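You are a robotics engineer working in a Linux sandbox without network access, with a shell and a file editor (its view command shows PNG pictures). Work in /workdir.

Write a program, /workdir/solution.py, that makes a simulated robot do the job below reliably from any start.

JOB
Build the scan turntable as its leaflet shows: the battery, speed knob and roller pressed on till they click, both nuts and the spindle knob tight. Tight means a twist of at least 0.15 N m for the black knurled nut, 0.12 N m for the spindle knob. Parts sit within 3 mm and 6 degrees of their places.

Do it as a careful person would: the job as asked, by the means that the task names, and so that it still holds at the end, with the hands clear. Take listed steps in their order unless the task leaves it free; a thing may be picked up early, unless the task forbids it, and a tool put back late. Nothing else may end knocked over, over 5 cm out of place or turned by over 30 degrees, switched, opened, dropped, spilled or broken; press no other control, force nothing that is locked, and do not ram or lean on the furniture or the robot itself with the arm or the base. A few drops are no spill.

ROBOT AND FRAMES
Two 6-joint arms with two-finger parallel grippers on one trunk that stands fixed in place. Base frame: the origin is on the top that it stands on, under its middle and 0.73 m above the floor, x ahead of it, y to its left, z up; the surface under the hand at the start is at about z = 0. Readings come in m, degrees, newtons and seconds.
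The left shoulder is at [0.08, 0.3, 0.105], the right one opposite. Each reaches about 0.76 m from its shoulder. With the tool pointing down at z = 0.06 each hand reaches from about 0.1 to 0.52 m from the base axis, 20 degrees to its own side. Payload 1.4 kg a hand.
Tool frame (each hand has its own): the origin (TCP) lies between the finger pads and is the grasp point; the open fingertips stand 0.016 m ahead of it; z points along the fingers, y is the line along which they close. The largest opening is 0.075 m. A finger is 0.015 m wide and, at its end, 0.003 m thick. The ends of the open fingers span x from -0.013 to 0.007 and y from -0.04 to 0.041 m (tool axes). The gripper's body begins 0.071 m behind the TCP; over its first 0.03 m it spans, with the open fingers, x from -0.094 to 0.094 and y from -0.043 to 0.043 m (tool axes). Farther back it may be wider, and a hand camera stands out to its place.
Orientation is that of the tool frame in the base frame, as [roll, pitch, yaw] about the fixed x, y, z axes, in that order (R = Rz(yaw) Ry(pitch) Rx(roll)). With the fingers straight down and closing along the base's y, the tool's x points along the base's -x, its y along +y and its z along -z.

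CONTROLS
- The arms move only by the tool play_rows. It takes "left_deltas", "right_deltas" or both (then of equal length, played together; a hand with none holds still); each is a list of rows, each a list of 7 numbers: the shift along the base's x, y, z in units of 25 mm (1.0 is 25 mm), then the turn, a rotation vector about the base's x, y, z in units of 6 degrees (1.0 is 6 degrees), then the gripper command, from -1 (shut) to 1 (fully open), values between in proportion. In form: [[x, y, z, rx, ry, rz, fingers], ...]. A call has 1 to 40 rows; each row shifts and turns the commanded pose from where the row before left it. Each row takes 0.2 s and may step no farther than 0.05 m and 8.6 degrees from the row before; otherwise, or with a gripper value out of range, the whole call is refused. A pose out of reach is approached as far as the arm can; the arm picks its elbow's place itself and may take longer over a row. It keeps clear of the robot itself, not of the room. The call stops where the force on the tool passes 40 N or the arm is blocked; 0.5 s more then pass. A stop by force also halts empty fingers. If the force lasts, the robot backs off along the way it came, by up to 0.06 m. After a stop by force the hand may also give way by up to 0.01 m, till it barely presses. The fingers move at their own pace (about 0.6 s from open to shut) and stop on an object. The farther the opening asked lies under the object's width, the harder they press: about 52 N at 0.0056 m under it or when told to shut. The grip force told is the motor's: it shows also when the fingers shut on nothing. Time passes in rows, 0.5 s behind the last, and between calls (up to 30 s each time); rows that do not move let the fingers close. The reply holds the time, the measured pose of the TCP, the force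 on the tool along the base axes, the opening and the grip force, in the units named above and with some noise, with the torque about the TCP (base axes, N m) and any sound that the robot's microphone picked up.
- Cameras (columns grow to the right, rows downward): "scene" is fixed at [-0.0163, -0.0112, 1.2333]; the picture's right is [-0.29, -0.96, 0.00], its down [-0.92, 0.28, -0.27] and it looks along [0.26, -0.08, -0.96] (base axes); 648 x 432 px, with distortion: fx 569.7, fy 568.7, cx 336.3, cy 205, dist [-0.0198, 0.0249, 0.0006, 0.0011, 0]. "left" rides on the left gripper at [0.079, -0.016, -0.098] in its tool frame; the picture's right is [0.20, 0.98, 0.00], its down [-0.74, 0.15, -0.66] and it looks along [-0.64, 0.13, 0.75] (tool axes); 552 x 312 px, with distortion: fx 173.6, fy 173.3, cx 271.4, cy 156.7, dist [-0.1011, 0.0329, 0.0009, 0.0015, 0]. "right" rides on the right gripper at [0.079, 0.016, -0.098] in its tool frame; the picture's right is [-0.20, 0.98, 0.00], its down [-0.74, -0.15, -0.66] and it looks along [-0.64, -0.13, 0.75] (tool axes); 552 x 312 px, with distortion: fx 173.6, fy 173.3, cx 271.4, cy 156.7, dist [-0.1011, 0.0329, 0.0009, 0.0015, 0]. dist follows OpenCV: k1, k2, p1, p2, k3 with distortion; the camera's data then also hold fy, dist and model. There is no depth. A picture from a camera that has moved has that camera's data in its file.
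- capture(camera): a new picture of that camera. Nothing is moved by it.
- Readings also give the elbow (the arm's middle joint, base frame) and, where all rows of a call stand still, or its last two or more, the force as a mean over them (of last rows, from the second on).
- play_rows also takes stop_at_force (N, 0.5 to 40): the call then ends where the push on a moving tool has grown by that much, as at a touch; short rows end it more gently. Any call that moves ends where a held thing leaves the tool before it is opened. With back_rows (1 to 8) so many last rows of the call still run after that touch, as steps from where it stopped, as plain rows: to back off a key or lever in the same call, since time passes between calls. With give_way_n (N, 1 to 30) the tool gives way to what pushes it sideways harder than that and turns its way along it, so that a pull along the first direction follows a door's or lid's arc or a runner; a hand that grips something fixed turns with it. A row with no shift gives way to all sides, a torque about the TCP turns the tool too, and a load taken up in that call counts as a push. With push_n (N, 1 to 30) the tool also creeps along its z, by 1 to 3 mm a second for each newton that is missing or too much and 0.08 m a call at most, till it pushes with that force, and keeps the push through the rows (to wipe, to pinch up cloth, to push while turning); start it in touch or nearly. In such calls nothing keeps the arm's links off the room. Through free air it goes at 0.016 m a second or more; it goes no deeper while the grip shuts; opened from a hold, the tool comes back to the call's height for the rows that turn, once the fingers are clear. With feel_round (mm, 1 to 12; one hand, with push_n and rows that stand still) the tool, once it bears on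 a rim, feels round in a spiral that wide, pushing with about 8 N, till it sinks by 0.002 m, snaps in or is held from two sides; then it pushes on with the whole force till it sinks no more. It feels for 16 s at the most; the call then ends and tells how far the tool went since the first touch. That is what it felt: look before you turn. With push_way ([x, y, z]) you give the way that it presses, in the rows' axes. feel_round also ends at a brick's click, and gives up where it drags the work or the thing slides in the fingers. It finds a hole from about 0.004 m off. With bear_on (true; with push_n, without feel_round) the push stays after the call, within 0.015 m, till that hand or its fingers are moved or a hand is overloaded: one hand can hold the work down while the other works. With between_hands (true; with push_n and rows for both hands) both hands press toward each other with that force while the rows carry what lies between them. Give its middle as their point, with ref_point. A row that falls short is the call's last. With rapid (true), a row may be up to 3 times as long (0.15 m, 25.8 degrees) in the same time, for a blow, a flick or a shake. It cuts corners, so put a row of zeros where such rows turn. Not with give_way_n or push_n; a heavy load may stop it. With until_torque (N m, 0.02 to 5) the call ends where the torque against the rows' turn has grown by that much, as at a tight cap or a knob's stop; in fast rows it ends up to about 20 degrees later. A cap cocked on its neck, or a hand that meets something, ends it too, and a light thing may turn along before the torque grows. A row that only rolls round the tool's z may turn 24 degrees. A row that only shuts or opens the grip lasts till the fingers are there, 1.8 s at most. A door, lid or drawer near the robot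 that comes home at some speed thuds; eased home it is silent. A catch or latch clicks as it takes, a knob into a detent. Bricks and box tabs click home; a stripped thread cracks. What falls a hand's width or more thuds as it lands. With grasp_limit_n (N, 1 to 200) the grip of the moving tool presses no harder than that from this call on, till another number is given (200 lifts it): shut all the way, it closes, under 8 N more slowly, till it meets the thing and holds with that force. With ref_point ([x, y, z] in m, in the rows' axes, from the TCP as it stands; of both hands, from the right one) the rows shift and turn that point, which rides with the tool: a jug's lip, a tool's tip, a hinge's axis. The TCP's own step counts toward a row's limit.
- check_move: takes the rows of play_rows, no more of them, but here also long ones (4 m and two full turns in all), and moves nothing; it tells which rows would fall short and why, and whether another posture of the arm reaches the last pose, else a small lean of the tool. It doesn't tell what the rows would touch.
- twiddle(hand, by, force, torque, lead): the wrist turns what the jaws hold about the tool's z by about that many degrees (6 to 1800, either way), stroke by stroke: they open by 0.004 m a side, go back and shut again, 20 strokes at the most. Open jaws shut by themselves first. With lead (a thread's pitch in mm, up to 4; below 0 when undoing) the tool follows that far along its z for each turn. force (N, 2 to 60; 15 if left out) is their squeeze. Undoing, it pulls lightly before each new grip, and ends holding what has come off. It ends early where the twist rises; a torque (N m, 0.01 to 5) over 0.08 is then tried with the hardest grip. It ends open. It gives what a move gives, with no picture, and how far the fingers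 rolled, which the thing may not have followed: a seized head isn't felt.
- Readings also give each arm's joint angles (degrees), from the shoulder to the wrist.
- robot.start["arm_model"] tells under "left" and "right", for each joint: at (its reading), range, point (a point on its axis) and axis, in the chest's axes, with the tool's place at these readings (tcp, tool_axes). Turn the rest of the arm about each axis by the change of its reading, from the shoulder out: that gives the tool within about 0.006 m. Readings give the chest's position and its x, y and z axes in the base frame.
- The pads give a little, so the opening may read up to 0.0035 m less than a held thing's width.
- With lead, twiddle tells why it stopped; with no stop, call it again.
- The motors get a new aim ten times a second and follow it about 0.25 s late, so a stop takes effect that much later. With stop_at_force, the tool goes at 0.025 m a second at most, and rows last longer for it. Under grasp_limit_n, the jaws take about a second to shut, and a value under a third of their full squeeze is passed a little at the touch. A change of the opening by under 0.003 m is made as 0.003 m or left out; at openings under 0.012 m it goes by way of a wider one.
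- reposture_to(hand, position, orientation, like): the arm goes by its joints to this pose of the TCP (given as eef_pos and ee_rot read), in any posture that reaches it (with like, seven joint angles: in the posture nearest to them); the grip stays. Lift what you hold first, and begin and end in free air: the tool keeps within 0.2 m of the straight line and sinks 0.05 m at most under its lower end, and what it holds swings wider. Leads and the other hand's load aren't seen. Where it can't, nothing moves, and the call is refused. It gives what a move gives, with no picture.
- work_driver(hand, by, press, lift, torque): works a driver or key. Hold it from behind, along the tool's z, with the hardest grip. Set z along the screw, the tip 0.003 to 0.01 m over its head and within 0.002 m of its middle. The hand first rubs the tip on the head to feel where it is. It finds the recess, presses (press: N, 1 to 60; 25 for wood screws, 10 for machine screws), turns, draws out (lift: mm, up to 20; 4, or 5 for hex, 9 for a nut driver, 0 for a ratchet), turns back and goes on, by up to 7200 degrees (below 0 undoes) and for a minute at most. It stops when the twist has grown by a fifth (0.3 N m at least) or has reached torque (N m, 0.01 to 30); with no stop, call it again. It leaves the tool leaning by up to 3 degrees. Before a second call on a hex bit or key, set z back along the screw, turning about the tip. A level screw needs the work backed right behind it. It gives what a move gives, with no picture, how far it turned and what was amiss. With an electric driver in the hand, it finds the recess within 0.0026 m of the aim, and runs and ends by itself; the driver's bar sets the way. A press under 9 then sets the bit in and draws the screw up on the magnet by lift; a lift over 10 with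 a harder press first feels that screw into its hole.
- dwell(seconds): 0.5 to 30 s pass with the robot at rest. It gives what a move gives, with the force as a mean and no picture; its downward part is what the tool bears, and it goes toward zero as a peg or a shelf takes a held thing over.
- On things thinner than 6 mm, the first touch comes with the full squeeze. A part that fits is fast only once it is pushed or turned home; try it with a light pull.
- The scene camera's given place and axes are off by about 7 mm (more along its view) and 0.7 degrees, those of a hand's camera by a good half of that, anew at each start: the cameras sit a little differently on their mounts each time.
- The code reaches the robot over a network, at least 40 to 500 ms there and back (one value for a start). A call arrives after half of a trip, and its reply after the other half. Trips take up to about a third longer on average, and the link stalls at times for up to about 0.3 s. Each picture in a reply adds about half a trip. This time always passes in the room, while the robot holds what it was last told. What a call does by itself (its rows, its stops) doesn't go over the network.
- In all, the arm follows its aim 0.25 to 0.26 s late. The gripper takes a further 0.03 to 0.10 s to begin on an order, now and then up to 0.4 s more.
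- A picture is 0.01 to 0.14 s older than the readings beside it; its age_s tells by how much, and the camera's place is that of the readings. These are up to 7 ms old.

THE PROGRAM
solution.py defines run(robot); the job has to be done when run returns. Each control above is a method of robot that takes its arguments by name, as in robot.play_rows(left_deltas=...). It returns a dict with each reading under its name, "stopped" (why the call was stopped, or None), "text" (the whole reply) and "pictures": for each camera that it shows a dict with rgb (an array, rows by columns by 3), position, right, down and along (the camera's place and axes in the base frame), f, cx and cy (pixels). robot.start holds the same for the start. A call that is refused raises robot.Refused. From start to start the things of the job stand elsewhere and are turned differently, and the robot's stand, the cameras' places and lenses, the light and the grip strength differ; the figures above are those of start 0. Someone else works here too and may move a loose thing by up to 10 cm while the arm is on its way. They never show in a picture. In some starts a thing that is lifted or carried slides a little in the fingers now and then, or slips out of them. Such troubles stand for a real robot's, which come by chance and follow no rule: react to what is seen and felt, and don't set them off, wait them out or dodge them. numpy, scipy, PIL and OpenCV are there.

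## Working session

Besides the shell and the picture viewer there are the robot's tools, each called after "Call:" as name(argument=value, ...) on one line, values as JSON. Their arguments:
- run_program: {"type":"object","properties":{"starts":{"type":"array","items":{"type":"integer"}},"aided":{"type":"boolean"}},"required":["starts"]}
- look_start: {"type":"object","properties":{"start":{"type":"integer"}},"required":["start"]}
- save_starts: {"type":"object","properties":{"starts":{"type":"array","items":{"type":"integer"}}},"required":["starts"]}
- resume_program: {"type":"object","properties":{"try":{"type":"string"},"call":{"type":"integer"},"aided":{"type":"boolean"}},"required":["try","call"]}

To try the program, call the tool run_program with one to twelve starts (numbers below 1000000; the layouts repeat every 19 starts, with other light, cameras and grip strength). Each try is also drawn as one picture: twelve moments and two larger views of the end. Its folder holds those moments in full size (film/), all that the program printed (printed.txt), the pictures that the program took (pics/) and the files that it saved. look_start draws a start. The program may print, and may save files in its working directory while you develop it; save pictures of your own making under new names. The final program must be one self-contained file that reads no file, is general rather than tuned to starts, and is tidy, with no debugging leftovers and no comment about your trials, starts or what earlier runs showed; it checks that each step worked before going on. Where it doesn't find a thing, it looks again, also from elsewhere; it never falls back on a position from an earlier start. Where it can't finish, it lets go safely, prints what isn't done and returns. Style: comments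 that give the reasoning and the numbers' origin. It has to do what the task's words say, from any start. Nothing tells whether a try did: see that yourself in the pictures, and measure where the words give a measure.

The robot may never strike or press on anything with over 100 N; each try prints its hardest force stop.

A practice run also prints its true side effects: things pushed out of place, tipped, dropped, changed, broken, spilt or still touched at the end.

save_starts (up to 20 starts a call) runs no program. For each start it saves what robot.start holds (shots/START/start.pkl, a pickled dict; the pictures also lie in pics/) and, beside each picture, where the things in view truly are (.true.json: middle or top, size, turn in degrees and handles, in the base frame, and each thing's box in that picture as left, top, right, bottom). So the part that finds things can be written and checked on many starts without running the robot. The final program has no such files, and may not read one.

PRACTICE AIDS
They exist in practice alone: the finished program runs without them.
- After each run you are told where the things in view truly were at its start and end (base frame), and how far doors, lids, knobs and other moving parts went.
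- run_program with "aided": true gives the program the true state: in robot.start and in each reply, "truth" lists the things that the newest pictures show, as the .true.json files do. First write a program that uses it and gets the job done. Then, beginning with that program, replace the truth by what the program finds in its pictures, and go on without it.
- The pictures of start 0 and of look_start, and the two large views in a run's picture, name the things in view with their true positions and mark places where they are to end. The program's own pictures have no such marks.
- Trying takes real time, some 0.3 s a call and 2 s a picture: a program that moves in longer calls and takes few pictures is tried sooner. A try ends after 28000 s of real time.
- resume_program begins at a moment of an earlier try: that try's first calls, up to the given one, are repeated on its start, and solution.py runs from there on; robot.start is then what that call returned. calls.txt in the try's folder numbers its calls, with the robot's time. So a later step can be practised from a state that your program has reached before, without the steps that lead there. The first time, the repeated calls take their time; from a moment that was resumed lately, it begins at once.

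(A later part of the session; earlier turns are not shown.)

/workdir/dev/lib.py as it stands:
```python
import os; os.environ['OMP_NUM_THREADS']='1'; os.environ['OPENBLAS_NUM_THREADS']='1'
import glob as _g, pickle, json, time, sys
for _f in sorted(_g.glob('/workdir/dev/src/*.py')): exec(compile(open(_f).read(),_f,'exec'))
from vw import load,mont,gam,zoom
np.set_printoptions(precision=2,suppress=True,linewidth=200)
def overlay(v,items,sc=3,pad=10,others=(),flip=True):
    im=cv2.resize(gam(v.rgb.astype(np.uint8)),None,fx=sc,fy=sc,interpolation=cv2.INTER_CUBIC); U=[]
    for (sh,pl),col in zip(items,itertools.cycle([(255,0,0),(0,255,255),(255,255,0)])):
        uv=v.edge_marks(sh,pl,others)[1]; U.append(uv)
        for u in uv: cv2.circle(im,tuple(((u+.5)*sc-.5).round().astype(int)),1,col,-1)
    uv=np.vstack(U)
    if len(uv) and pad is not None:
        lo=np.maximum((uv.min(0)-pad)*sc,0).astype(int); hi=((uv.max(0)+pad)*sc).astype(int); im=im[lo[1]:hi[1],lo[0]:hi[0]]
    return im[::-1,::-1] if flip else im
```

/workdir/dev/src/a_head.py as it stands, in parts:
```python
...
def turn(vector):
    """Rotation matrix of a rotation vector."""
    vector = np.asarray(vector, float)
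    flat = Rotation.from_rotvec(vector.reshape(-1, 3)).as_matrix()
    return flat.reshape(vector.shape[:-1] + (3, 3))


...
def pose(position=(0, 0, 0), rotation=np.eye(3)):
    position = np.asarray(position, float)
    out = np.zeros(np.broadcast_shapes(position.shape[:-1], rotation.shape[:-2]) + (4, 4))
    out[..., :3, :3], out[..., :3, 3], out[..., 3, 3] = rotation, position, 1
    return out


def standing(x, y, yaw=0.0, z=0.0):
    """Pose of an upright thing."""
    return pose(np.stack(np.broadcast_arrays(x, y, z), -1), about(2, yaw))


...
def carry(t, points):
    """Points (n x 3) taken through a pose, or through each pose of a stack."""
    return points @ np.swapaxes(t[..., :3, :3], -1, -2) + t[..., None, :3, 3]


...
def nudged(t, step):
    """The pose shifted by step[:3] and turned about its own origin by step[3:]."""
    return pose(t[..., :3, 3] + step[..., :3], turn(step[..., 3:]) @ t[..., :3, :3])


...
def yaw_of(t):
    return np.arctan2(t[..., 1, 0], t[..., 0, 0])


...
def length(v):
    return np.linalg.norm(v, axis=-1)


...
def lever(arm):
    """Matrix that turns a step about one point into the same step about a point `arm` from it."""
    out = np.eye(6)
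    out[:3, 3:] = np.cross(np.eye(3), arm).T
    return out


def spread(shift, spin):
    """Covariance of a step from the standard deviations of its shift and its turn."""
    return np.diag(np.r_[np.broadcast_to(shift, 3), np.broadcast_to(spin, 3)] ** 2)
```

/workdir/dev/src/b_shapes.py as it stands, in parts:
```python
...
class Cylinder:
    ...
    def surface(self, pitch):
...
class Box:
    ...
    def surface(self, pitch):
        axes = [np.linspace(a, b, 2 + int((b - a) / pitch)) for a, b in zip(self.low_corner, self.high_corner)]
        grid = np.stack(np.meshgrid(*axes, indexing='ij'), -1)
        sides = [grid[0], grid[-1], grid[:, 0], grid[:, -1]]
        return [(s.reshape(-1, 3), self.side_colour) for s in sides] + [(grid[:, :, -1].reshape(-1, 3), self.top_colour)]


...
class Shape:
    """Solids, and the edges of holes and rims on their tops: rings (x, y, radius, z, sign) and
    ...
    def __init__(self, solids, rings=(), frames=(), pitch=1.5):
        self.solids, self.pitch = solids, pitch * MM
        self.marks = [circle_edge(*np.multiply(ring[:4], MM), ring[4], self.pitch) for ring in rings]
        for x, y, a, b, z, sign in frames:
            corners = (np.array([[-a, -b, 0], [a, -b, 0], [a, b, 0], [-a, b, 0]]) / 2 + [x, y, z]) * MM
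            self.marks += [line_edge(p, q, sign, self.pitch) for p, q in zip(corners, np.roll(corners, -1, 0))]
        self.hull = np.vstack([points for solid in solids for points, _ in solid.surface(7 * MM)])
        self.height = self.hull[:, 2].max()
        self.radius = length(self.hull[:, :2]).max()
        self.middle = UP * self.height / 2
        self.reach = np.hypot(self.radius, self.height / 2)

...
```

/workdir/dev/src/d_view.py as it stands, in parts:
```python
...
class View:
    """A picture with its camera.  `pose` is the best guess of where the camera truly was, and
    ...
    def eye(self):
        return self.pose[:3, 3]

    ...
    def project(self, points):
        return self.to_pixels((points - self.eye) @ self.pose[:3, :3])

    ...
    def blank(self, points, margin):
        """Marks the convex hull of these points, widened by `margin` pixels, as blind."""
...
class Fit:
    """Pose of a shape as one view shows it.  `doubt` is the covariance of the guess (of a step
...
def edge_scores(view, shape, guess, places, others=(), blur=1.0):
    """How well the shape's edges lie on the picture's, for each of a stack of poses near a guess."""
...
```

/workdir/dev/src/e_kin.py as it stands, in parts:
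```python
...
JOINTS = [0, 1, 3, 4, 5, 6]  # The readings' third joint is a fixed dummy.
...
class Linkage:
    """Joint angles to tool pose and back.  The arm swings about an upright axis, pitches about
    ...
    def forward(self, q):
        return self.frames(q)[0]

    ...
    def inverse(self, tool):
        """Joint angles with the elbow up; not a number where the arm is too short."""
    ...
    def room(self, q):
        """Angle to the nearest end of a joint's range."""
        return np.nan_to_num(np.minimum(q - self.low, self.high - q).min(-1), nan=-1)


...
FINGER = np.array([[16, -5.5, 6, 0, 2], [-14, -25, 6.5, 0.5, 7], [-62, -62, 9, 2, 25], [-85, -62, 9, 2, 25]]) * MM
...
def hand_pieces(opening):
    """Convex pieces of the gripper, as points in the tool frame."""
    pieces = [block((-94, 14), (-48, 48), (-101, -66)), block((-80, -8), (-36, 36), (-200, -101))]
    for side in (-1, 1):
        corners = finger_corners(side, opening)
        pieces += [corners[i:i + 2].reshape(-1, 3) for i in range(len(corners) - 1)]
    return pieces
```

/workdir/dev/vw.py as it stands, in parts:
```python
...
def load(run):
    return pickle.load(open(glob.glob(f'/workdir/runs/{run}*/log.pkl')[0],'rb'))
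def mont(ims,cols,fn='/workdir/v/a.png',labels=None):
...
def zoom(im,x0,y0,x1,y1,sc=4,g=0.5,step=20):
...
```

View /workdir/v/a.png

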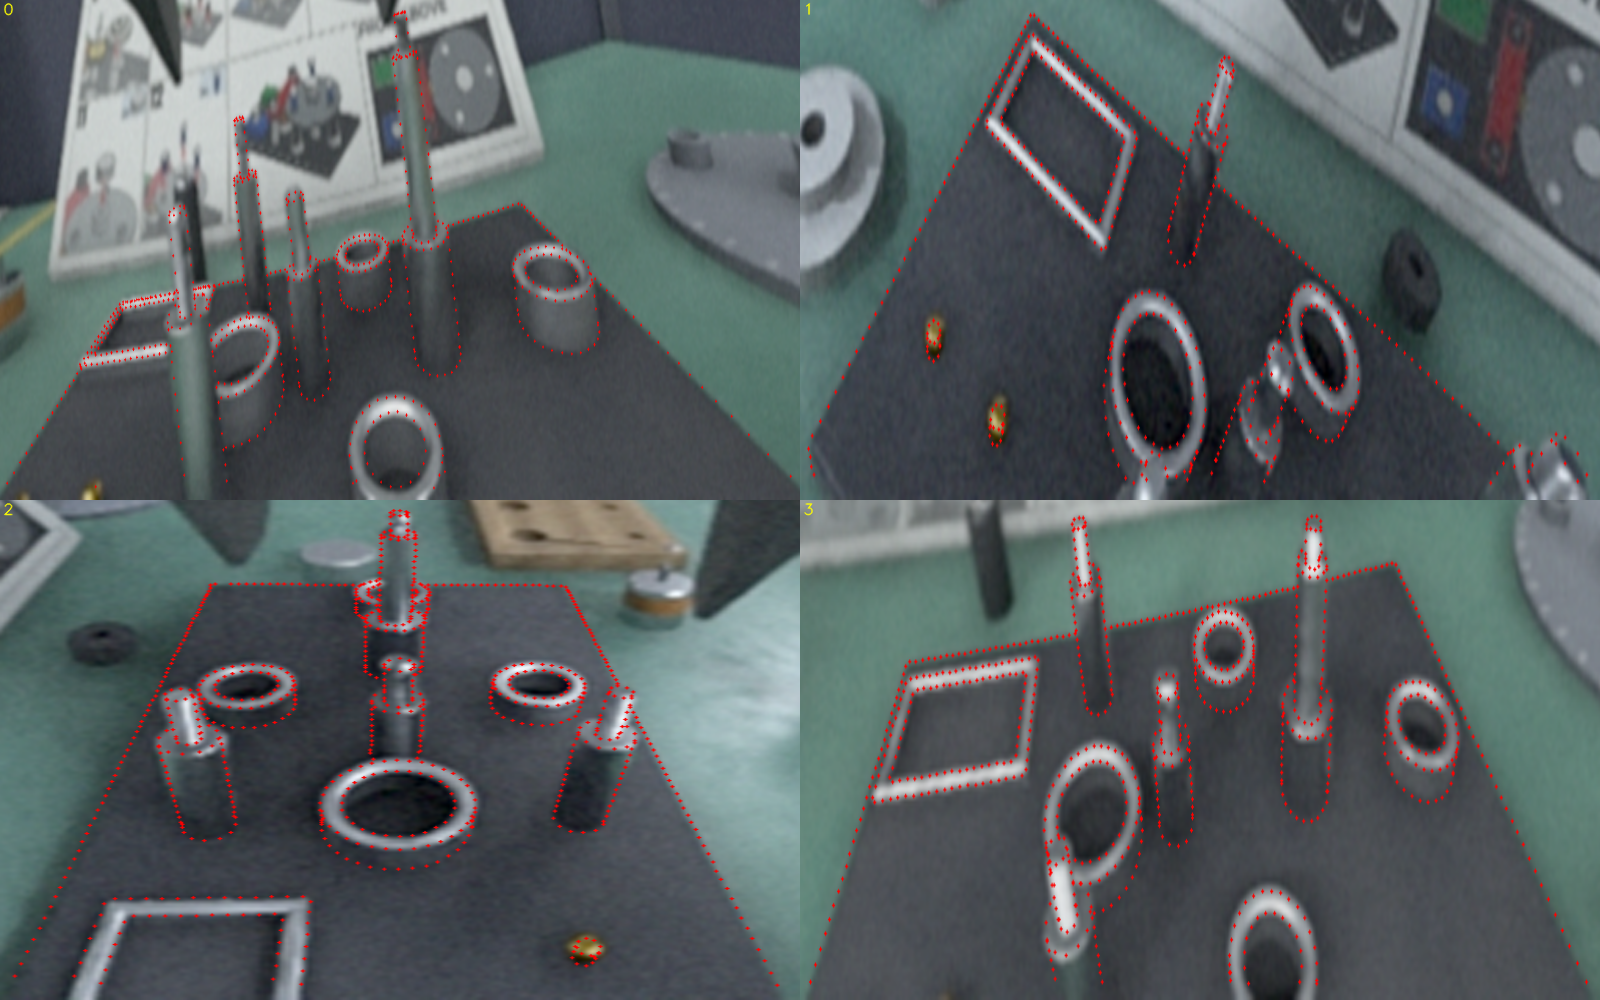

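```bash
cd /workdir/dev; cat > src/c_kit.py <<'E'


# ---------------------------------------------------------------------------
# The kit.  Sizes were measured by fitting these shapes to close pictures from all sides.
# ---------------------------------------------------------------------------

def thirds(radius, middle=0.0):
    return [(middle + radius * np.cos(a), radius * np.sin(a)) for a in np.radians([0, 120, 240])]


# Places on the base plate, whose x runs from the battery's end to the turntable's (mm).
FRAME, PINS, MOTOR_RING, AXLE, SPINDLE = (-88.4, 37.8), (-88.9, -34.9), (-29.5, 0), (1.3, 0), (52, 0)
STUDS = [(-29.5, -43), (-29.5, 43)]
POST_RINGS = thirds(48.2, SPINDLE[0])


def stepped_pin(at, *steps):
    """A pin on the plate, from the radius and the top of each of its steps."""
    lows = [10] + [top for _, top in steps]
    return [Cylinder(radius, low, top, 'metal', at=at) for (radius, top), low in zip(steps, lows)]


BASE = Shape(
    [Box((250, 140), 0, 10, 'dark', sign=1), Cylinder(17.3, 10, 22, 'metal', at=MOTOR_RING, sign=-1)]
    + [Cylinder(2.2, 10, 17, 'yellow', at=(PINS[0] + x, PINS[1]), sign=-1) for x in (-14, 14)]
    + [Cylinder(13.2, 10, 22, 'metal', at=at, sign=-1) for at in POST_RINGS]
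    + [solid for at in STUDS for solid in stepped_pin(at, (6, 55), (2.5, 73.5))]
    + stepped_pin(AXLE, (6.4, 40), (3.5, 57.7)) + stepped_pin(SPINDLE, (8.9, 40), (4.8, 84), (2.4, 94.5)),
    rings=[(*MOTOR_RING, 13, 22, 1)] + [(*at, 9, 22, 1) for at in POST_RINGS],
    frames=[(*FRAME, 61.3, 39.7, 16, -1), (*FRAME, 51.8, 30.2, 16, 1)], pitch=3)
E
cat >> src/d_view.py <<'E'


def search_fit(view, shape, guess, doubt, others=()):
    """A Fit from a guess that may be many pixels off: poses are drawn at random from the doubt,
    and then again more narrowly around the best of them."""
    random = np.random.default_rng(0)
    draw = lambda count: random.multivariate_normal(np.zeros(6), doubt, count)
    rough = view.project(nudged(guess, draw(50))[:, :3, 3]).std(0).max()
    steps, width = 1.2 * draw(int(np.clip(12 * rough ** 2, 300, 5000))), min(0.5, 3 / rough)
    for blur, kept in (1.8, 24), (1.4, 12), (1.0, 3):
        steps = steps[np.argsort(-edge_scores(view, shape, guess, nudged(guess, steps), others, blur))[:kept]]
        if kept > 3:
            steps, width = np.vstack([steps, steps.repeat(40, 0) + width * draw(40 * kept)]), width * 0.6
    return max((Fit(view, shape, guess, doubt, others, start=nudged(guess, step)) for step in steps),
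               key=lambda fit: fit.match)
E
python - <<'E'
p='/workdir/dev/src/b_shapes.py'; s=open(p).read()
s=s.replace("""        self.hull = np.vstack([points for solid in solids for points, _ in solid.surface(7 * MM)])
""","""        self.pieces = [np.vstack([points for points, _ in solid.surface(6 * MM)]) for solid in solids]
        self.hull = np.vstack(self.pieces)
""")
s+='''

class Thing:
    """A shape that stands somewhere."""

    def __init__(self, shape, place):
        self.shape, self.pose = shape, place

    @property
    def pieces(self):
        return [carry(self.pose, piece) for piece in self.shape.pieces]
'''
open(p,'w').write(s)
p='/workdir/dev/src/e_kin.py'; s=open(p).read()
s+='''

def finger_balls(opening):
    """Balls (x, y, z, radius in the tool frame) that fill the fingers, from the tips back."""
    balls = []
    for z in np.array([14.7, 11, 7, 2, -3, -9, -15, -22, -30, -39, -49, -60, -74]) * MM:
        far, near, inner, outer = (np.interp(-z, -FINGER[:, 0], column) for column in FINGER.T[1:])
        radius = max(outer - inner, 2.6 * MM) / 2
        for x in np.linspace(far + radius, near - radius, 5):
            balls += [[x, side * (opening / 2 + inner + radius), z, radius] for side in (-1, 1)]
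    return np.array(balls)


def body_balls(camera):
    """The same for the gripper's body, the wrist, and the camera on its stalk."""
    balls = [[x, y, -84, 19] for x in np.linspace(-76, -4, 5) for y in (-30, -10, 10, 30)]
    balls += [[-44, 0, z, 38] for z in (-125, -160)] + [[x, 0, -108, 13] for x in (25, 45)]
    return np.vstack([np.array(balls) * MM, [*(camera + np.array([4, 0, -5]) * MM), 21 * MM]])


class Terrain:
    """Heights of what stands on the table, for telling how far points are from all of it."""
    CELL = 2 * MM
    CORNER, CELLS = np.array([-0.2, -0.9]), np.array([550, 900])
    RANGES = np.array([0, 1, 2, 3, 4, 6, 8, 11, 14, 18, 23, 29, 36])  # In cells.

    def __init__(self, pieces):
        """Each convex piece counts as solid from its highest point down."""
        heights = np.zeros(self.CELLS, np.float32)
        for piece in sorted(pieces, key=lambda points: points[:, 2].max()):
            cv2.fillConvexPoly(heights, cv2.convexHull(self.cells(piece)[:, ::-1].copy()), float(piece[:, 2].max()))
        layers = [heights]
        for step in np.diff(self.RANGES):
            layers.append(cv2.dilate(layers[-1], cv2.getStructuringElement(cv2.MORPH_ELLIPSE, (2 * step + 1,) * 2)))
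        self.highest = np.stack(layers, -1)  # The highest top within each range.
        self.beside = (np.r_[0, (self.RANGES[1:] + self.RANGES[:-1]) / 2] * self.CELL).astype(np.float32)

    def cells(self, points):
        return np.clip((points[..., :2] - self.CORNER) / self.CELL + 0.5, 0, self.CELLS - 1).astype(np.int32)

    def distance(self, points):
        """Distance of each point from the nearest thing or the table, up to 65 mm."""
        cells = self.cells(points)
        over = np.maximum(points[..., 2:].astype(np.float32) - self.highest[cells[..., 0], cells[..., 1]], 0)
        return np.minimum(np.sqrt((over * over + self.beside ** 2).min(-1)), self.beside[-1])
'''
open(p,'w').write(s)
E
cat > src/f_arm.py <<'E'


# ---------------------------------------------------------------------------
# Driving an arm.
# ---------------------------------------------------------------------------

WIDEST = 0.075
# Friction keeps each joint this far behind its command (measured by reversing small steps).
SLACK = np.radians([0.35, 0.6, 0.45, 0.55, 0.55, 0.4])


class Arm:
    """Readings and commands are in the motors' angles; `joints`, `tool` and all goals are true ones,
    which differ from them by the `offsets` that calibration finds."""

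    def __init__(self, robot, side):
        self.robot, self.side = robot, side
        self.link = Linkage(robot.start['arm_model'][side], np.array(robot.start['chest position']))
        self.offsets = np.zeros(6)
        self.read(robot.start)
        self.mount = self.told_mount = inverse(self.link.forward(self.reading)) @ View(robot.start['pictures'][side]).told
        self.aim = self.reading   # The command, which the rows only ever shift.
        self.goal = self.reading  # What the motors should read by now.
        self.lag = np.zeros(6)    # The way in which each joint last moved.
        self.bias = np.zeros(6)   # What it takes beyond the slack to bring the joints to their goal.
        self.span = WIDEST        # The opening that is asked for.

    def read(self, reply):
        value = lambda name: np.array(reply[f'{self.side}_{name}'], float)
        told = pose(value('eef_pos'), Rotation.from_euler('xyz', value('ee_rot'), degrees=True).as_matrix())
        rounded, finer = np.radians(value('joint angles'))[JOINTS], self.link.inverse(told)
        self.reading = finer if np.all(np.abs(finer - rounded) < 0.5 * DEG) else rounded
        self.force, self.torque = value('wrist_force'), value('ft_torque')
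        self.opening, self.squeeze = float(value('opening')), float(value('grip_force'))
        self.reply = reply

    @property
    def joints(self):
        return self.reading + self.offsets

    @property
    def tool(self):
        return self.link.forward(self.joints)

    def reaches(self, joints, margin=3 * DEG):
        return self.link.room(joints - self.offsets) > margin

    def drive(self, aims, pace=1.0, **options):
        """Commands these motor angles in turn.  `pace` is the share of the longest row that is used."""
        course = [self.aim]
        for aim in aims:
            ends = self.link.forward(np.linspace(course[-1], aim, 9))
            steps = gap(ends[1:], ends[:-1])
            count = 8 * max(length(steps[:, :3]).max() / 0.046, length(steps[:, 3:]).max() / (8.2 * DEG)) / pace
            course += list(np.linspace(course[-1], aim, max(1, int(np.ceil(count))) + 1)[1:])
        poses = self.link.forward(np.array(course))
        steps = gap(poses[1:], poses[:-1]) / np.repeat([0.025, 6 * DEG], 3)
        rows = np.c_[steps, np.full(len(steps), 2 * self.span / WIDEST - 1)].tolist()
        for first in range(0, len(rows), 40):
            self.read(self.robot.play_rows(**{f'{self.side}_deltas': rows[first:first + 40]}, **options))
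            if self.reply['stopped']:
                # After a stop, the robot's command is where the arm stands.
                self.aim = self.goal = self.reading
                self.lag = np.zeros(6)
                return False
        self.aim = course[-1]
        return True

    def follow(self, path, pace=1.0, **options):
        """Moves through these joint angles, commanding each joint ahead by its slack."""
        aims = []
        for goal in np.atleast_2d(path) - self.offsets:
            self.lag = np.where(np.abs(goal - self.goal) > 0.06 * DEG, np.sign(goal - self.goal), self.lag)
            self.goal = goal
            aims.append(goal + self.bias + SLACK * self.lag)
        return self.drive(aims, pace, **options)

    def look(self):
        """A picture from the hand, with the fingers masked."""
        view = View(self.robot.capture(camera=self.side)['pictures'][self.side])
        finer = self.link.inverse(view.told @ inverse(self.told_mount))
        self.reading = view.reading = finer if np.all(np.abs(finer - self.reading) < 2 * DEG) else self.reading
        view.arm, view.pose = self, self.tool @ self.mount
        for piece in hand_pieces(self.opening):
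            view.blank(carry(self.tool, piece), 3)
        return view

    def balls(self, joints, opening, load=None):
        """Middles and radii of balls that fill the hand, what it holds, and the arm's links."""
        tool, points, _ = self.link.frames(joints)
        hand = [finger_balls(opening), body_balls(self.mount[:3, 3])]
        hand = np.vstack(hand + ([] if load is None else [np.c_[load, np.zeros(len(load))]]))
        shares = [(1, 0.7)] + [(2, share) for share in np.linspace(0, 1, 6)] + [(3, 1)]
        links = np.stack([points[..., i, :] * (1 - s) + points[..., i + 1, :] * s for i, s in shares], -2)
        return np.concatenate([carry(tool, hand[:, :3]), links], -2), np.r_[hand[:, 3], [0.04] * len(shares)]

    def clearances(self, terrain, joints, opening, load=None):
        """How far each ball is from the terrain, for each of a stack of postures."""
        middles, radii = self.balls(joints, opening, load)
        return terrain.distance(middles) - radii

    def lifted(self, joints, height):
        """The posture with the TCP straight above at this height; the tool leans outward if it has to."""
        tool = self.link.forward(joints)
        if tool[2, 3] >= height:
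            return joints
        outward = -self.link.frames(joints)[2][1]
        tools = pose([*tool[:2, 3], height], turn(np.radians(np.arange(0, 76, 3))[:, None] * outward) @ tool[:3, :3])
        options = self.link.inverse(tools)
        options = options[self.reaches(options, 1 * DEG)]
        return options[0] if len(options) else joints

    def route(self, terrain, goal, opening, load=None, margin=0.02):
        """Joint angles of a clear way to a goal: straight, or else up, across and down, as low as will do.
        Near its ends a way may be as tight as they are.  Gives the way and how much room it lacks."""
        best = None
        for height in -1, 0.06, 0.1, 0.14, 0.18, 0.22, 0.27:
            sides = []
            for end in self.goal + self.offsets, goal:
                low = self.link.forward(end)[2, 3]
                sides.append([end] + [self.lifted(end, z) for z in np.arange(height, low + 0.005, -0.03)[::-1]])
            way = np.array(sides[0] + sides[1][::-1])
            fine = np.vstack([np.linspace(a, b, 2 + int(np.abs(b - a).max() / (1.5 * DEG))) for a, b in zip(way, way[1:])])
            clear = self.clearances(terrain, fine, opening, load)
            points = self.link.forward(fine)[:, :3, 3]
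            needed = np.min([clear[i] - 2 * MM + 0.3 * length(points - points[i])[:, None] for i in (0, -1)], 0)
            lack = (np.minimum(needed, margin) - clear).max()
            if best is None or lack < best[1] - MM:
                best = way[1:], lack
            if lack <= 0:
                break
        return best
E
cat > src/g_calib.py <<'E'


# ---------------------------------------------------------------------------
# Calibration.  The readings are off by fixed joint offsets of some degrees, and the cameras by
# their mounts.  Pictures of the base from different postures tell both, and where the base is.
# ---------------------------------------------------------------------------

# Expected sizes of an arm's errors: six joint offsets, then the camera's shift and turn.
ARM_ERRORS = np.r_[np.radians([0.7, 1, 1.5, 3, 3, 3]), [3.5 * MM] * 3, [0.5 * DEG] * 3]
# What such a calibration leaves over (play and sag), as a step of the camera.
CAMERA_SCATTER = spread(0.6 * MM, 0.2 * DEG)


class Calibration:
    """Unknowns: the errors of each arm, then x, y and yaw of the base, counted from a first guess."""

    def __init__(self, arms, base):
        self.arms, self.guess = list(arms), base
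        self.scales = np.r_[np.tile(ARM_ERRORS, len(self.arms)), 0.015, 0.015, 2 * DEG]
        self.values, self.info = np.zeros(len(self.scales)), np.eye(len(self.scales))
        self.sightings = []

    def errors(self, arm, values):
        first = self.arms.index(arm) * len(ARM_ERRORS)
        errors = (values * self.scales)[..., first:first + len(ARM_ERRORS)]
        return errors[..., :6], nudged(arm.told_mount, errors[..., 6:])

    def base(self, values=None):
        x, y, yaw = np.moveaxis((self.values if values is None else values)[..., -3:] * self.scales[-3:], -1, 0)
        return standing(self.guess[0, 3] + x, self.guess[1, 3] + y, yaw_of(self.guess) + yaw)

    def seen(self, arm, reading, values):
        """The base in the camera's frame."""
        offsets, mount = self.errors(arm, values)
        return inverse(arm.link.forward(reading + offsets) @ mount) @ self.base(values)

    def rates(self, arm, reading):
        """The base in the camera's frame, how each unknown moves it there, and its scatter."""
        seen = self.seen(arm, reading, self.values)
        moved = self.seen(arm, reading, self.values + 1e-4 * np.eye(len(self.values)))
        arm_of = lever(seen[:3, 3])
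        return seen, gap(moved, seen).T / 1e-4, arm_of @ CAMERA_SCATTER @ arm_of.T

    def doubt(self, view):
        """Covariance of the base's pose as this view should show it, in the room's axes."""
        _, rates, scatter = self.rates(view.arm, view.reading)
        axes = np.kron(np.eye(2), view.pose[:3, :3])
        return axes @ (rates @ np.linalg.solve(self.info, rates.T) + scatter) @ axes.T

    def gain(self, arm, reading):
        """How much a picture from this posture would add to what is known."""
        _, rates, scatter = self.rates(arm, reading)
        return np.linalg.slogdet(self.info + rates.T @ np.linalg.solve(2 * scatter, rates))[1]

    def add(self, view, fit):
        axes = np.kron(np.eye(2), view.pose[:3, :3])
        self.sightings.append((view.arm, view.reading, inverse(view.pose) @ fit.pose, axes.T @ fit.doubt @ axes))
        for _ in range(6):
            self.info, pull = np.eye(len(self.values)), -self.values
            for arm, reading, measured, doubt in self.sightings:
                seen, rates, scatter = self.rates(arm, reading)
                miss, weight = gap(measured, seen), np.linalg.inv(doubt + scatter)
                # A sighting that disagrees with the others counts less, once there are others.
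                weight /= 1 + (len(self.sightings) > 2) * min(miss @ weight @ miss / 25, 50)
                self.info, pull = self.info + rates.T @ weight @ rates, pull + rates.T @ weight @ miss
            self.values = self.values + np.linalg.solve(self.info, pull)
        for arm in self.arms:
            arm.offsets, arm.mount = self.errors(arm, self.values)
E
cat > t9.py <<'E'
from lib import *
class FR:
    def __init__(s,st): s.start=pickle.load(open(f'/workdir/shots/{st}/start.pkl','rb'))
    def capture(s,camera): return {'pictures':{camera:s.pic}}
def fake_look(arms,l):
    a=arms[l['side']]; a.robot.pic=l['pic']; a.reading=l['q']; a.opening=l['w']; return a.look()
def calib(run,st,n=None,verbose=True,seed=0):
    rb=FR(st); arms={s:Arm(rb,s) for s in('left','right')}
    L=[l for l in load(run) if l['cam']!='scene']; b=[t for l in L for t in l['truth'] if t['name']=='turntable base'][0]
    rng=np.random.default_rng(seed); L=[L[i] for i in rng.permutation(len(L))][:n]
    cal=Calibration(arms.values(),standing(b['centre'][0]+rng.normal()*.008,b['centre'][1]+rng.normal()*.008,np.radians(b['yaw']+rng.normal())))
    for i,l in enumerate(L):
        t=time.time(); v=fake_look(arms,l); g=cal.base(); f=search_fit(v,BASE,g,cal.doubt(v)); e=gap(f.pose,g)
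        if f.match>0.55: cal.add(v,f)
        if verbose: print(i,l['side'],'n',f.count,'match %.2f'%f.match,e[:3]*1000,np.degrees(e[3:]),'t %.1f'%(time.time()-t))
    print(cal.base()[:2,3]*1000,np.degrees(yaw_of(cal.base())),b['centre'],b['yaw'])
    for a in arms.values(): e=gap(a.mount,a.told_mount); print(a.side,np.degrees(a.offsets),e[:3]*1000,np.degrees(e[3:]))
    return arms,cal
if __name__=='__main__':
    calib('005_start17',17,24); calib('005_start17',17,None,False); calib('005_start17',17,14,False,1); calib('005_start4',4,14,False); calib('005_start4',4,None,False,1)
E
python t9.py
```

```text
0 right n 1007 match 0.77 [ 6.34  4.59 13.54] [ 0.74 -4.65  0.96] t 0.5
1 left n 972 match 0.81 [21.39 -9.66  3.93] [-1.12  1.3  -1.42] t 0.3
2 right n 820 match 0.80 [0.11 1.88 1.91] [ 0.5  -0.16  0.15] t 0.2
3 right n 992 match 0.80 [-0.84 -1.41  0.63] [-0.45 -0.32  0.46] t 0.3
4 right n 887 match 0.74 [-1.07  1.55  1.4 ] [-0.07 -0.02  0.2 ] t 0.3
5 left n 1001 match 0.84 [2.69 2.93 1.7 ] [0.01 0.42 0.1 ] t 0.3
6 right n 915 match 0.79 [3.49 7.08 4.56] [ 0.26 -0.46  0.2 ] t 0.3
7 right n 1044 match 0.79 [0.4  1.29 0.04] [ 0.07 -0.07  0.22] t 0.3
8 right n 999 match 0.77 [-0.27 -1.78 -1.01] [-0.15  0.16 -0.07] t 0.3
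9 right n 975 match 0.75 [-0.98  1.56 -0.06] [-0.03  0.09  0.25] t 0.3
10 right n 983 match 0.80 [-3.23  0.09 -1.44] [-0.01  0.3   0.18] t 0.3
11 right n 829 match 0.79 [0.18 0.03 0.71] [ 0.2  -0.08 -0.09] t 0.3
12 left n 871 match 0.83 [-4.63 -0.79  3.33] [ 0.27  0.48 -0.13] t 0.3
13 right n 1027 match 0.81 [1.5  1.1  1.58] [ 0.18 -0.3   0.01] t 0.3
14 right n 963 match 0.77 [-1.32  0.96 -0.64] [0.13 0.15 0.09] t 0.3
15 left n 1024 match 0.83 [ 3.25  2.27 -0.23] [-0.05  0.18  0.09] t 0.3
16 right n 940 match 0.74 [-1.74 -2.58 -3.11] [-0.31  0.42 -0.04] t 0.3
17 left n 1033 match 0.85 [-2.83 -2.66 -0.02] [-0.2   0.22 -0.24] t 0.3
18 right n 981 match 0.69 [-1.33 -1.1  -1.79] [-0.16  0.27  0.01] t 0.3
19 right n 861 match 0.77 [ 0.8  -0.74  0.85] [-0.04 -0.09 -0.08] t 0.3
20 right n 891 match 0.80 [-0.15 -0.62 -0.07] [-0.11 -0.06  0.16] t 0.3
21 left n 1013 match 0.84 [-1.63 -1.21 -0.76] [ 0.14  0.08 -0.26] t 0.3
22 left n 968 match 0.83 [ 0.1  -2.35  2.7 ] [-0.16  0.14 -0.18] t 0.3
23 right n 975 match 0.79 [-1.58 -0.19 -1.39] [-0.17  0.23  0.13] t 0.3
[ 398.08 -158.05] -92.59530604330348 [0.411, -0.149, 0.048] -90.0
left [ 1.68  0.36  1.49 -1.32  0.35 -1.99] [ 4.7  -0.54 -5.63] [-0.4  -0.57  0.05]
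right [-2.38  0.46  1.08  4.08 -0.34  3.32] [-4.36  0.17  2.3 ] [ 0.01 -0.53  0.06]
[ 397.52 -158.59] -92.63040622955292 [0.411, -0.149, 0.048] -90.0
left [ 1.93  0.26  1.56 -1.39  0.42 -1.86] [ 4.62 -0.01 -5.5 ] [-0.38 -0.51  0.02]
right [-2.51  0.39  1.3   4.   -0.46  3.25] [-4.21  0.42  1.58] [ 0.06 -0.59  0.05]
[ 395.03 -156.17] -91.89754625725773 [0.411, -0.149, 0.048] -90.0
left [ 1.2  -0.44  1.43 -0.59  0.4  -1.45] [ 4.67 -4.08 -2.99] [-0.15 -0.08  0.19]
right [-2.3   0.22  1.47  4.   -0.73  2.91] [-3.35  0.51  1.21] [ 0.24 -0.67  0.04]
[410.16 -28.89] -87.07949667137778 [0.407, -0.045, 0.048] -90.0
left [-2.71  0.62  1.01  2.71  0.92  0.4 ] [1.85 3.75 1.01] [ 0.46 -0.06 -0.19]
right [ 1.12  0.11  0.81 -3.43 -2.91 -1.18] [-1.31 -3.69 -4.96] [-0.2  -0.48  0.12]
[410.27 -26.42] -87.17914298766495 [0.407, -0.045, 0.048] -90.0
left [-3.23 -0.02  1.87  2.45  0.53 -0.13] [0.22 3.82 0.8 ] [ 0.37 -0.12 -0.17]
right [ 1.66  0.52  0.23 -3.37 -2.61 -0.7 ] [-0.89 -4.07 -4.03] [-0.17 -0.48  0.15]
```

```bash
cd /workdir/dev; cat > t10.py <<'E'
from t9 import *
def gtorque(k,q):
    tool,pt,ax=k.frames(q)
    ms=[(1,(pt[1]+pt[2])/2,1.2),(2,(pt[2]+pt[3])/2,1.0),(3,pt[4],0.45),(4,pt[5],0.35),(5,carry(tool,np.array([[-0.03,0,-0.09]]))[0],0.7)]
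    return np.array([sum(np.cross(c-pt[j],[0,0,-9.81*m])@ax[j] for i,c,m in ms if i>=j) for j in range(6)])
for run,st in(('005_start17',17),('005_start4',4)):
    arms,cal=calib(run,st,None,False)
    b=[t for l in load(run) for t in l['truth'] if t['name']=='turntable base'][0]; B=standing(*b['centre'][:2],np.radians(b['yaw']))
    for a in arms.values():
        S=[s for s in cal.sightings if s[0] is a]; Q=np.array([s[1] for s in S]); M=np.array([s[2] for s in S]); G=np.array([gtorque(a.link,q) for q in Q])
        def res(x,mode):
            x=x*np.r_[[1]*12,[mode>0]*3,[mode>1]*2,[mode in(3,5)]*6,[mode>3]*6,[mode==6]*3]
            T=pose(x[12:15],turn(np.r_[x[15:17],0]))@a.link.forward(Q+x[:6]+x[17:23]*G+x[23:29]*np.tanh(G/0.05))@nudged(a.told_mount,x[6:12])
            e=gap(T@M,B); return np.r_[(e*[1000,1000,1000,200,200,200]).ravel(),x[:6]*10,x[6:9]*200,x[9:12]*100,x[12:15]*50,x[15:17]*50,x[17:]*50]
        for mode in range(6):
            r=least_squares(res,np.zeros(32),args=(mode,),loss='soft_l1'); x=r.x; e=r.fun[:6*len(Q)].reshape(-1,6)
            print(st,a.side,len(Q),mode,'cost %.0f'%r.cost,'rms',e.std(0),'off',np.degrees(x[:6]),'mnt',x[6:9]*1e3,'sh',x[12:15]*1e3,np.degrees(x[15:17]),np.degrees(x[17:23]) if mode in(3,5) else '',np.degrees(x[23:29]) if mode>3 else '')
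            if mode==1:
                T=B@inverse(M)@inverse(nudged(a.told_mount,x[6:12])); e=gap(T,a.link.forward(Q)); print('    tcp err mean',e.mean(0)[:3]*1e3,'sd',e.std(0)[:3]*1e3)
E
python t10.py | grep -v '^left\|^right\|^\['
```

```text
17 left 14 0 cost 27 rms [1.18 1.24 0.75 0.5  0.68 0.54] off [ 0.18  0.45  1.5  -1.47  0.39 -1.1 ] mnt [ 3.82 -2.25 -6.54] sh [208.05 261.97  -0.04] [-1.02 -0.38]  
17 left 14 1 cost 20 rms [0.99 1.14 0.7  0.39 0.46 0.5 ] off [-0.58  0.21  1.05 -0.9   0.36 -1.76] mnt [ 3.84 -0.24 -7.42] sh [-5.66 -5.9  -4.27] [-0.39  0.46]  
    tcp err mean [ -0.15  -2.67 -10.3 ] sd [1.2  0.93 1.09]
17 left 14 2 cost 18 rms [1.11 1.01 0.41 0.31 0.45 0.47] off [-0.38  0.49  0.61 -0.75 -0.   -1.35] mnt [ 4.24  0.26 -7.39] sh [-3.07 -2.81 -6.65] [ 0.38 -0.44]  
17 left 14 3 cost 16 rms [1.07 0.96 0.32 0.32 0.38 0.44] off [-0.43 -0.2  -0.24 -0.34 -0.02 -1.39] mnt [ 4.13  0.6  -6.21] sh [-1.68 -5.19 -7.68] [ 0.16 -0.72] [ 0.    0.05  0.18 -0.05  0.89  0.04] 
17 left 14 4 cost 17 rms [1.09 0.99 0.44 0.3  0.42 0.43] off [-0.38  0.83  0.73 -0.9  -0.   -1.36] mnt [ 4.56  0.25 -4.62] sh [-3.59 -2.35 -2.24] [ 0.11 -0.66]  [-0.    0.03  0.03 -0.04  0.13  0.06]
17 left 14 5 cost 15 rms [1.04 0.97 0.33 0.32 0.41 0.41] off [-0.46 -0.14 -0.01 -0.52 -0.05 -1.4 ] mnt [ 4.24  0.56 -4.88] sh [-2.26 -4.71 -5.85] [ 0.15 -0.74] [-0.    0.05  0.16  0.06  0.09  0.02] [-0.   -0.01 -0.   -0.02  0.16  0.  ]
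17 right 30 0 cost 246 rms [2.7  3.96 3.46 1.34 1.13 0.7 ] off [-1.26  1.74 -3.39  6.74 -0.34  2.  ] mnt [-10.21  -3.27  20.28] sh [-77.82 -52.04  37.62] [-5.28  5.1 ]  
17 right 30 1 cost 41 rms [0.87 1.05 0.56 0.58 0.55 0.58] off [-0.06  0.26  0.21  5.24 -0.67  3.17] mnt [-3.64  0.79 -1.24] sh [23.23 -5.03 -7.6 ] [0.17 2.74]  
    tcp err mean [  3.41 -10.44 -13.74] sd [2.51 6.88 2.99]
17 right 30 2 cost 32 rms [0.77 0.98 0.5  0.35 0.54 0.54] off [ 0.14  0.44  0.21  5.25 -0.83  3.43] mnt [-3.6  -0.2  -2.28] sh [ 24.82  -6.51 -10.93] [-0.34 -0.38]  
17 right 30 3 cost 31 rms [0.76 0.99 0.5  0.33 0.52 0.53] off [ 0.13  0.6  -0.39  5.37 -0.84  3.42] mnt [-3.61 -0.18 -1.09] sh [ 24.78  -6.55 -10.48] [-0.29 -0.53] [ 0.   -0.    0.08  0.04  0.43  0.16] 
17 right 30 4 cost 30 rms [0.77 0.93 0.51 0.34 0.48 0.51] off [ 0.12  0.6   0.26  5.05 -0.83  3.4 ] mnt [-3.57 -0.14 -0.72] sh [24.87 -6.29 -9.04] [-0.23 -0.59]  [0.   0.02 0.01 0.17 0.1  0.06]
17 right 30 5 cost 30 rms [0.75 0.92 0.51 0.34 0.48 0.51] off [ 0.09  0.62 -0.29  5.18 -0.85  3.37] mnt [-3.7  -0.13 -0.09] sh [24.56 -6.32 -9.12] [-0.24 -0.59] [-0.    0.    0.08  0.03 -0.28 -0.  ] [ 0.    0.02 -0.01  0.15  0.15  0.06]
4 left 14 0 cost 73 rms [1.6  3.32 2.1  0.84 0.73 0.7 ] off [-1.51  1.94 -0.63  2.69  0.25 -0.91] mnt [-1.21  4.76  1.29] sh [ 16.36 343.09  84.07] [5.85 6.19]  
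4 left 14 1 cost 23 rms [1.13 1.01 0.81 0.68 0.37 0.65] off [-0.22 -0.32  1.66  3.03  0.42  0.17] mnt [-0.19  3.26 -2.85] sh [17.59 -1.88 -6.04] [4.66 1.51]  
    tcp err mean [  6.09  12.07 -15.7 ] sd [2.9  2.51 1.89]
4 left 14 2 cost 18 rms [0.97 0.94 0.51 0.37 0.41 0.66] off [-0.13  0.61  1.06  3.28 -0.03  0.4 ] mnt [ 0.01  3.84 -3.04] sh [19.47  0.39 -8.14] [ 0.03 -0.84]  
4 left 14 3 cost 17 rms [0.99 0.93 0.49 0.3  0.35 0.64] off [-0.15  0.54  1.32  2.98 -0.01  0.37] mnt [ 0.16  3.85 -1.24] sh [19.31  0.09 -5.9 ] [-0.09 -0.93] [ 0.    0.02 -0.02  0.45  0.59  0.2 ] 
4 left 14 4 cost 18 rms [0.97 0.92 0.52 0.38 0.38 0.67] off [-0.14  0.6   0.99  3.19 -0.04  0.37] mnt [-0.02  3.84 -3.34] sh [19.55  0.32 -8.49] [ 0.02 -0.84]  [-0.    0.02  0.04  0.11 -0.01  0.13]
4 left 14 5 cost 16 rms [0.95 0.88 0.51 0.3  0.3  0.64] off [-0.15  0.6   1.22  2.92 -0.    0.35] mnt [ 0.19  3.83 -1.61] sh [19.58 -0.14 -6.21] [-0.15 -0.99] [ 0.    0.01 -0.02  0.43  1.29 -0.01] [ 0.    0.02  0.05  0.1  -0.1   0.15]
4 right 30 0 cost 155 rms [1.85 1.88 2.47 1.51 1.14 0.71] off [-0.69 -0.7   2.85 -4.3  -3.27 -0.09] mnt [  3.42  -0.25 -13.07] sh [ 42.72 107.19 -20.36] [-1.6   2.49]  
4 right 30 1 cost 31 rms [0.76 0.84 0.49 0.45 0.66 0.36] off [-1.37  0.41  0.47 -3.48 -2.9  -0.71] mnt [-0.87 -3.23 -3.74] sh [-15.86  -1.5    0.95] [-0.25 -0.87]  
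    tcp err mean [-6.32  6.62 -0.46] sd [2.47 2.61 2.96]
4 right 30 2 cost 21 rms [0.55 0.72 0.35 0.31 0.54 0.41] off [-1.2   0.25  0.25 -3.27 -3.11 -0.38] mnt [-0.54 -4.51 -4.21] sh [-14.13  -3.15  -3.21] [-0.56 -0.21]  
4 right 30 3 cost 20 rms [0.55 0.71 0.31 0.34 0.46 0.4 ] off [-1.21  0.06 -0.4  -3.1  -3.11 -0.38] mnt [-0.7  -4.48 -4.39] sh [-13.52  -2.69  -3.78] [-0.51 -0.27] [ 0.    0.02  0.13 -0.16  0.22  0.1 ] 
4 right 30 4 cost 21 rms [0.54 0.72 0.35 0.3  0.54 0.4 ] off [-1.21  0.3   0.29 -3.32 -3.11 -0.38] mnt [-0.5  -4.51 -3.84] sh [-14.09  -3.09  -2.55] [-0.51 -0.28]  [0.   0.01 0.01 0.01 0.03 0.04]
4 right 30 5 cost 20 rms [0.56 0.71 0.31 0.34 0.46 0.4 ] off [-1.21  0.08 -0.38 -3.16 -3.12 -0.39] mnt [-0.69 -4.48 -4.2 ] sh [-13.58  -2.71  -3.35] [-0.5  -0.28] [-0.    0.02  0.14 -0.18  0.13  0.  ] [-0.    0.   -0.02  0.03  0.02  0.03]
```

```bash
cd /workdir/dev
cat > t11.py <<'E'
from lib import *
ims=[]
for st,side in((1,'left'),(3,'right'),(8,'left'),(11,'right')):
    s=pickle.load(open(f'/workdir/shots/{st}/start.pkl','rb'))
    ims.append(zoom(s['pictures'][side]['rgb'],130,100,430,312,3,0.5))
mont(ims,2)
E
python t11.py
```

```text
(no output)
```

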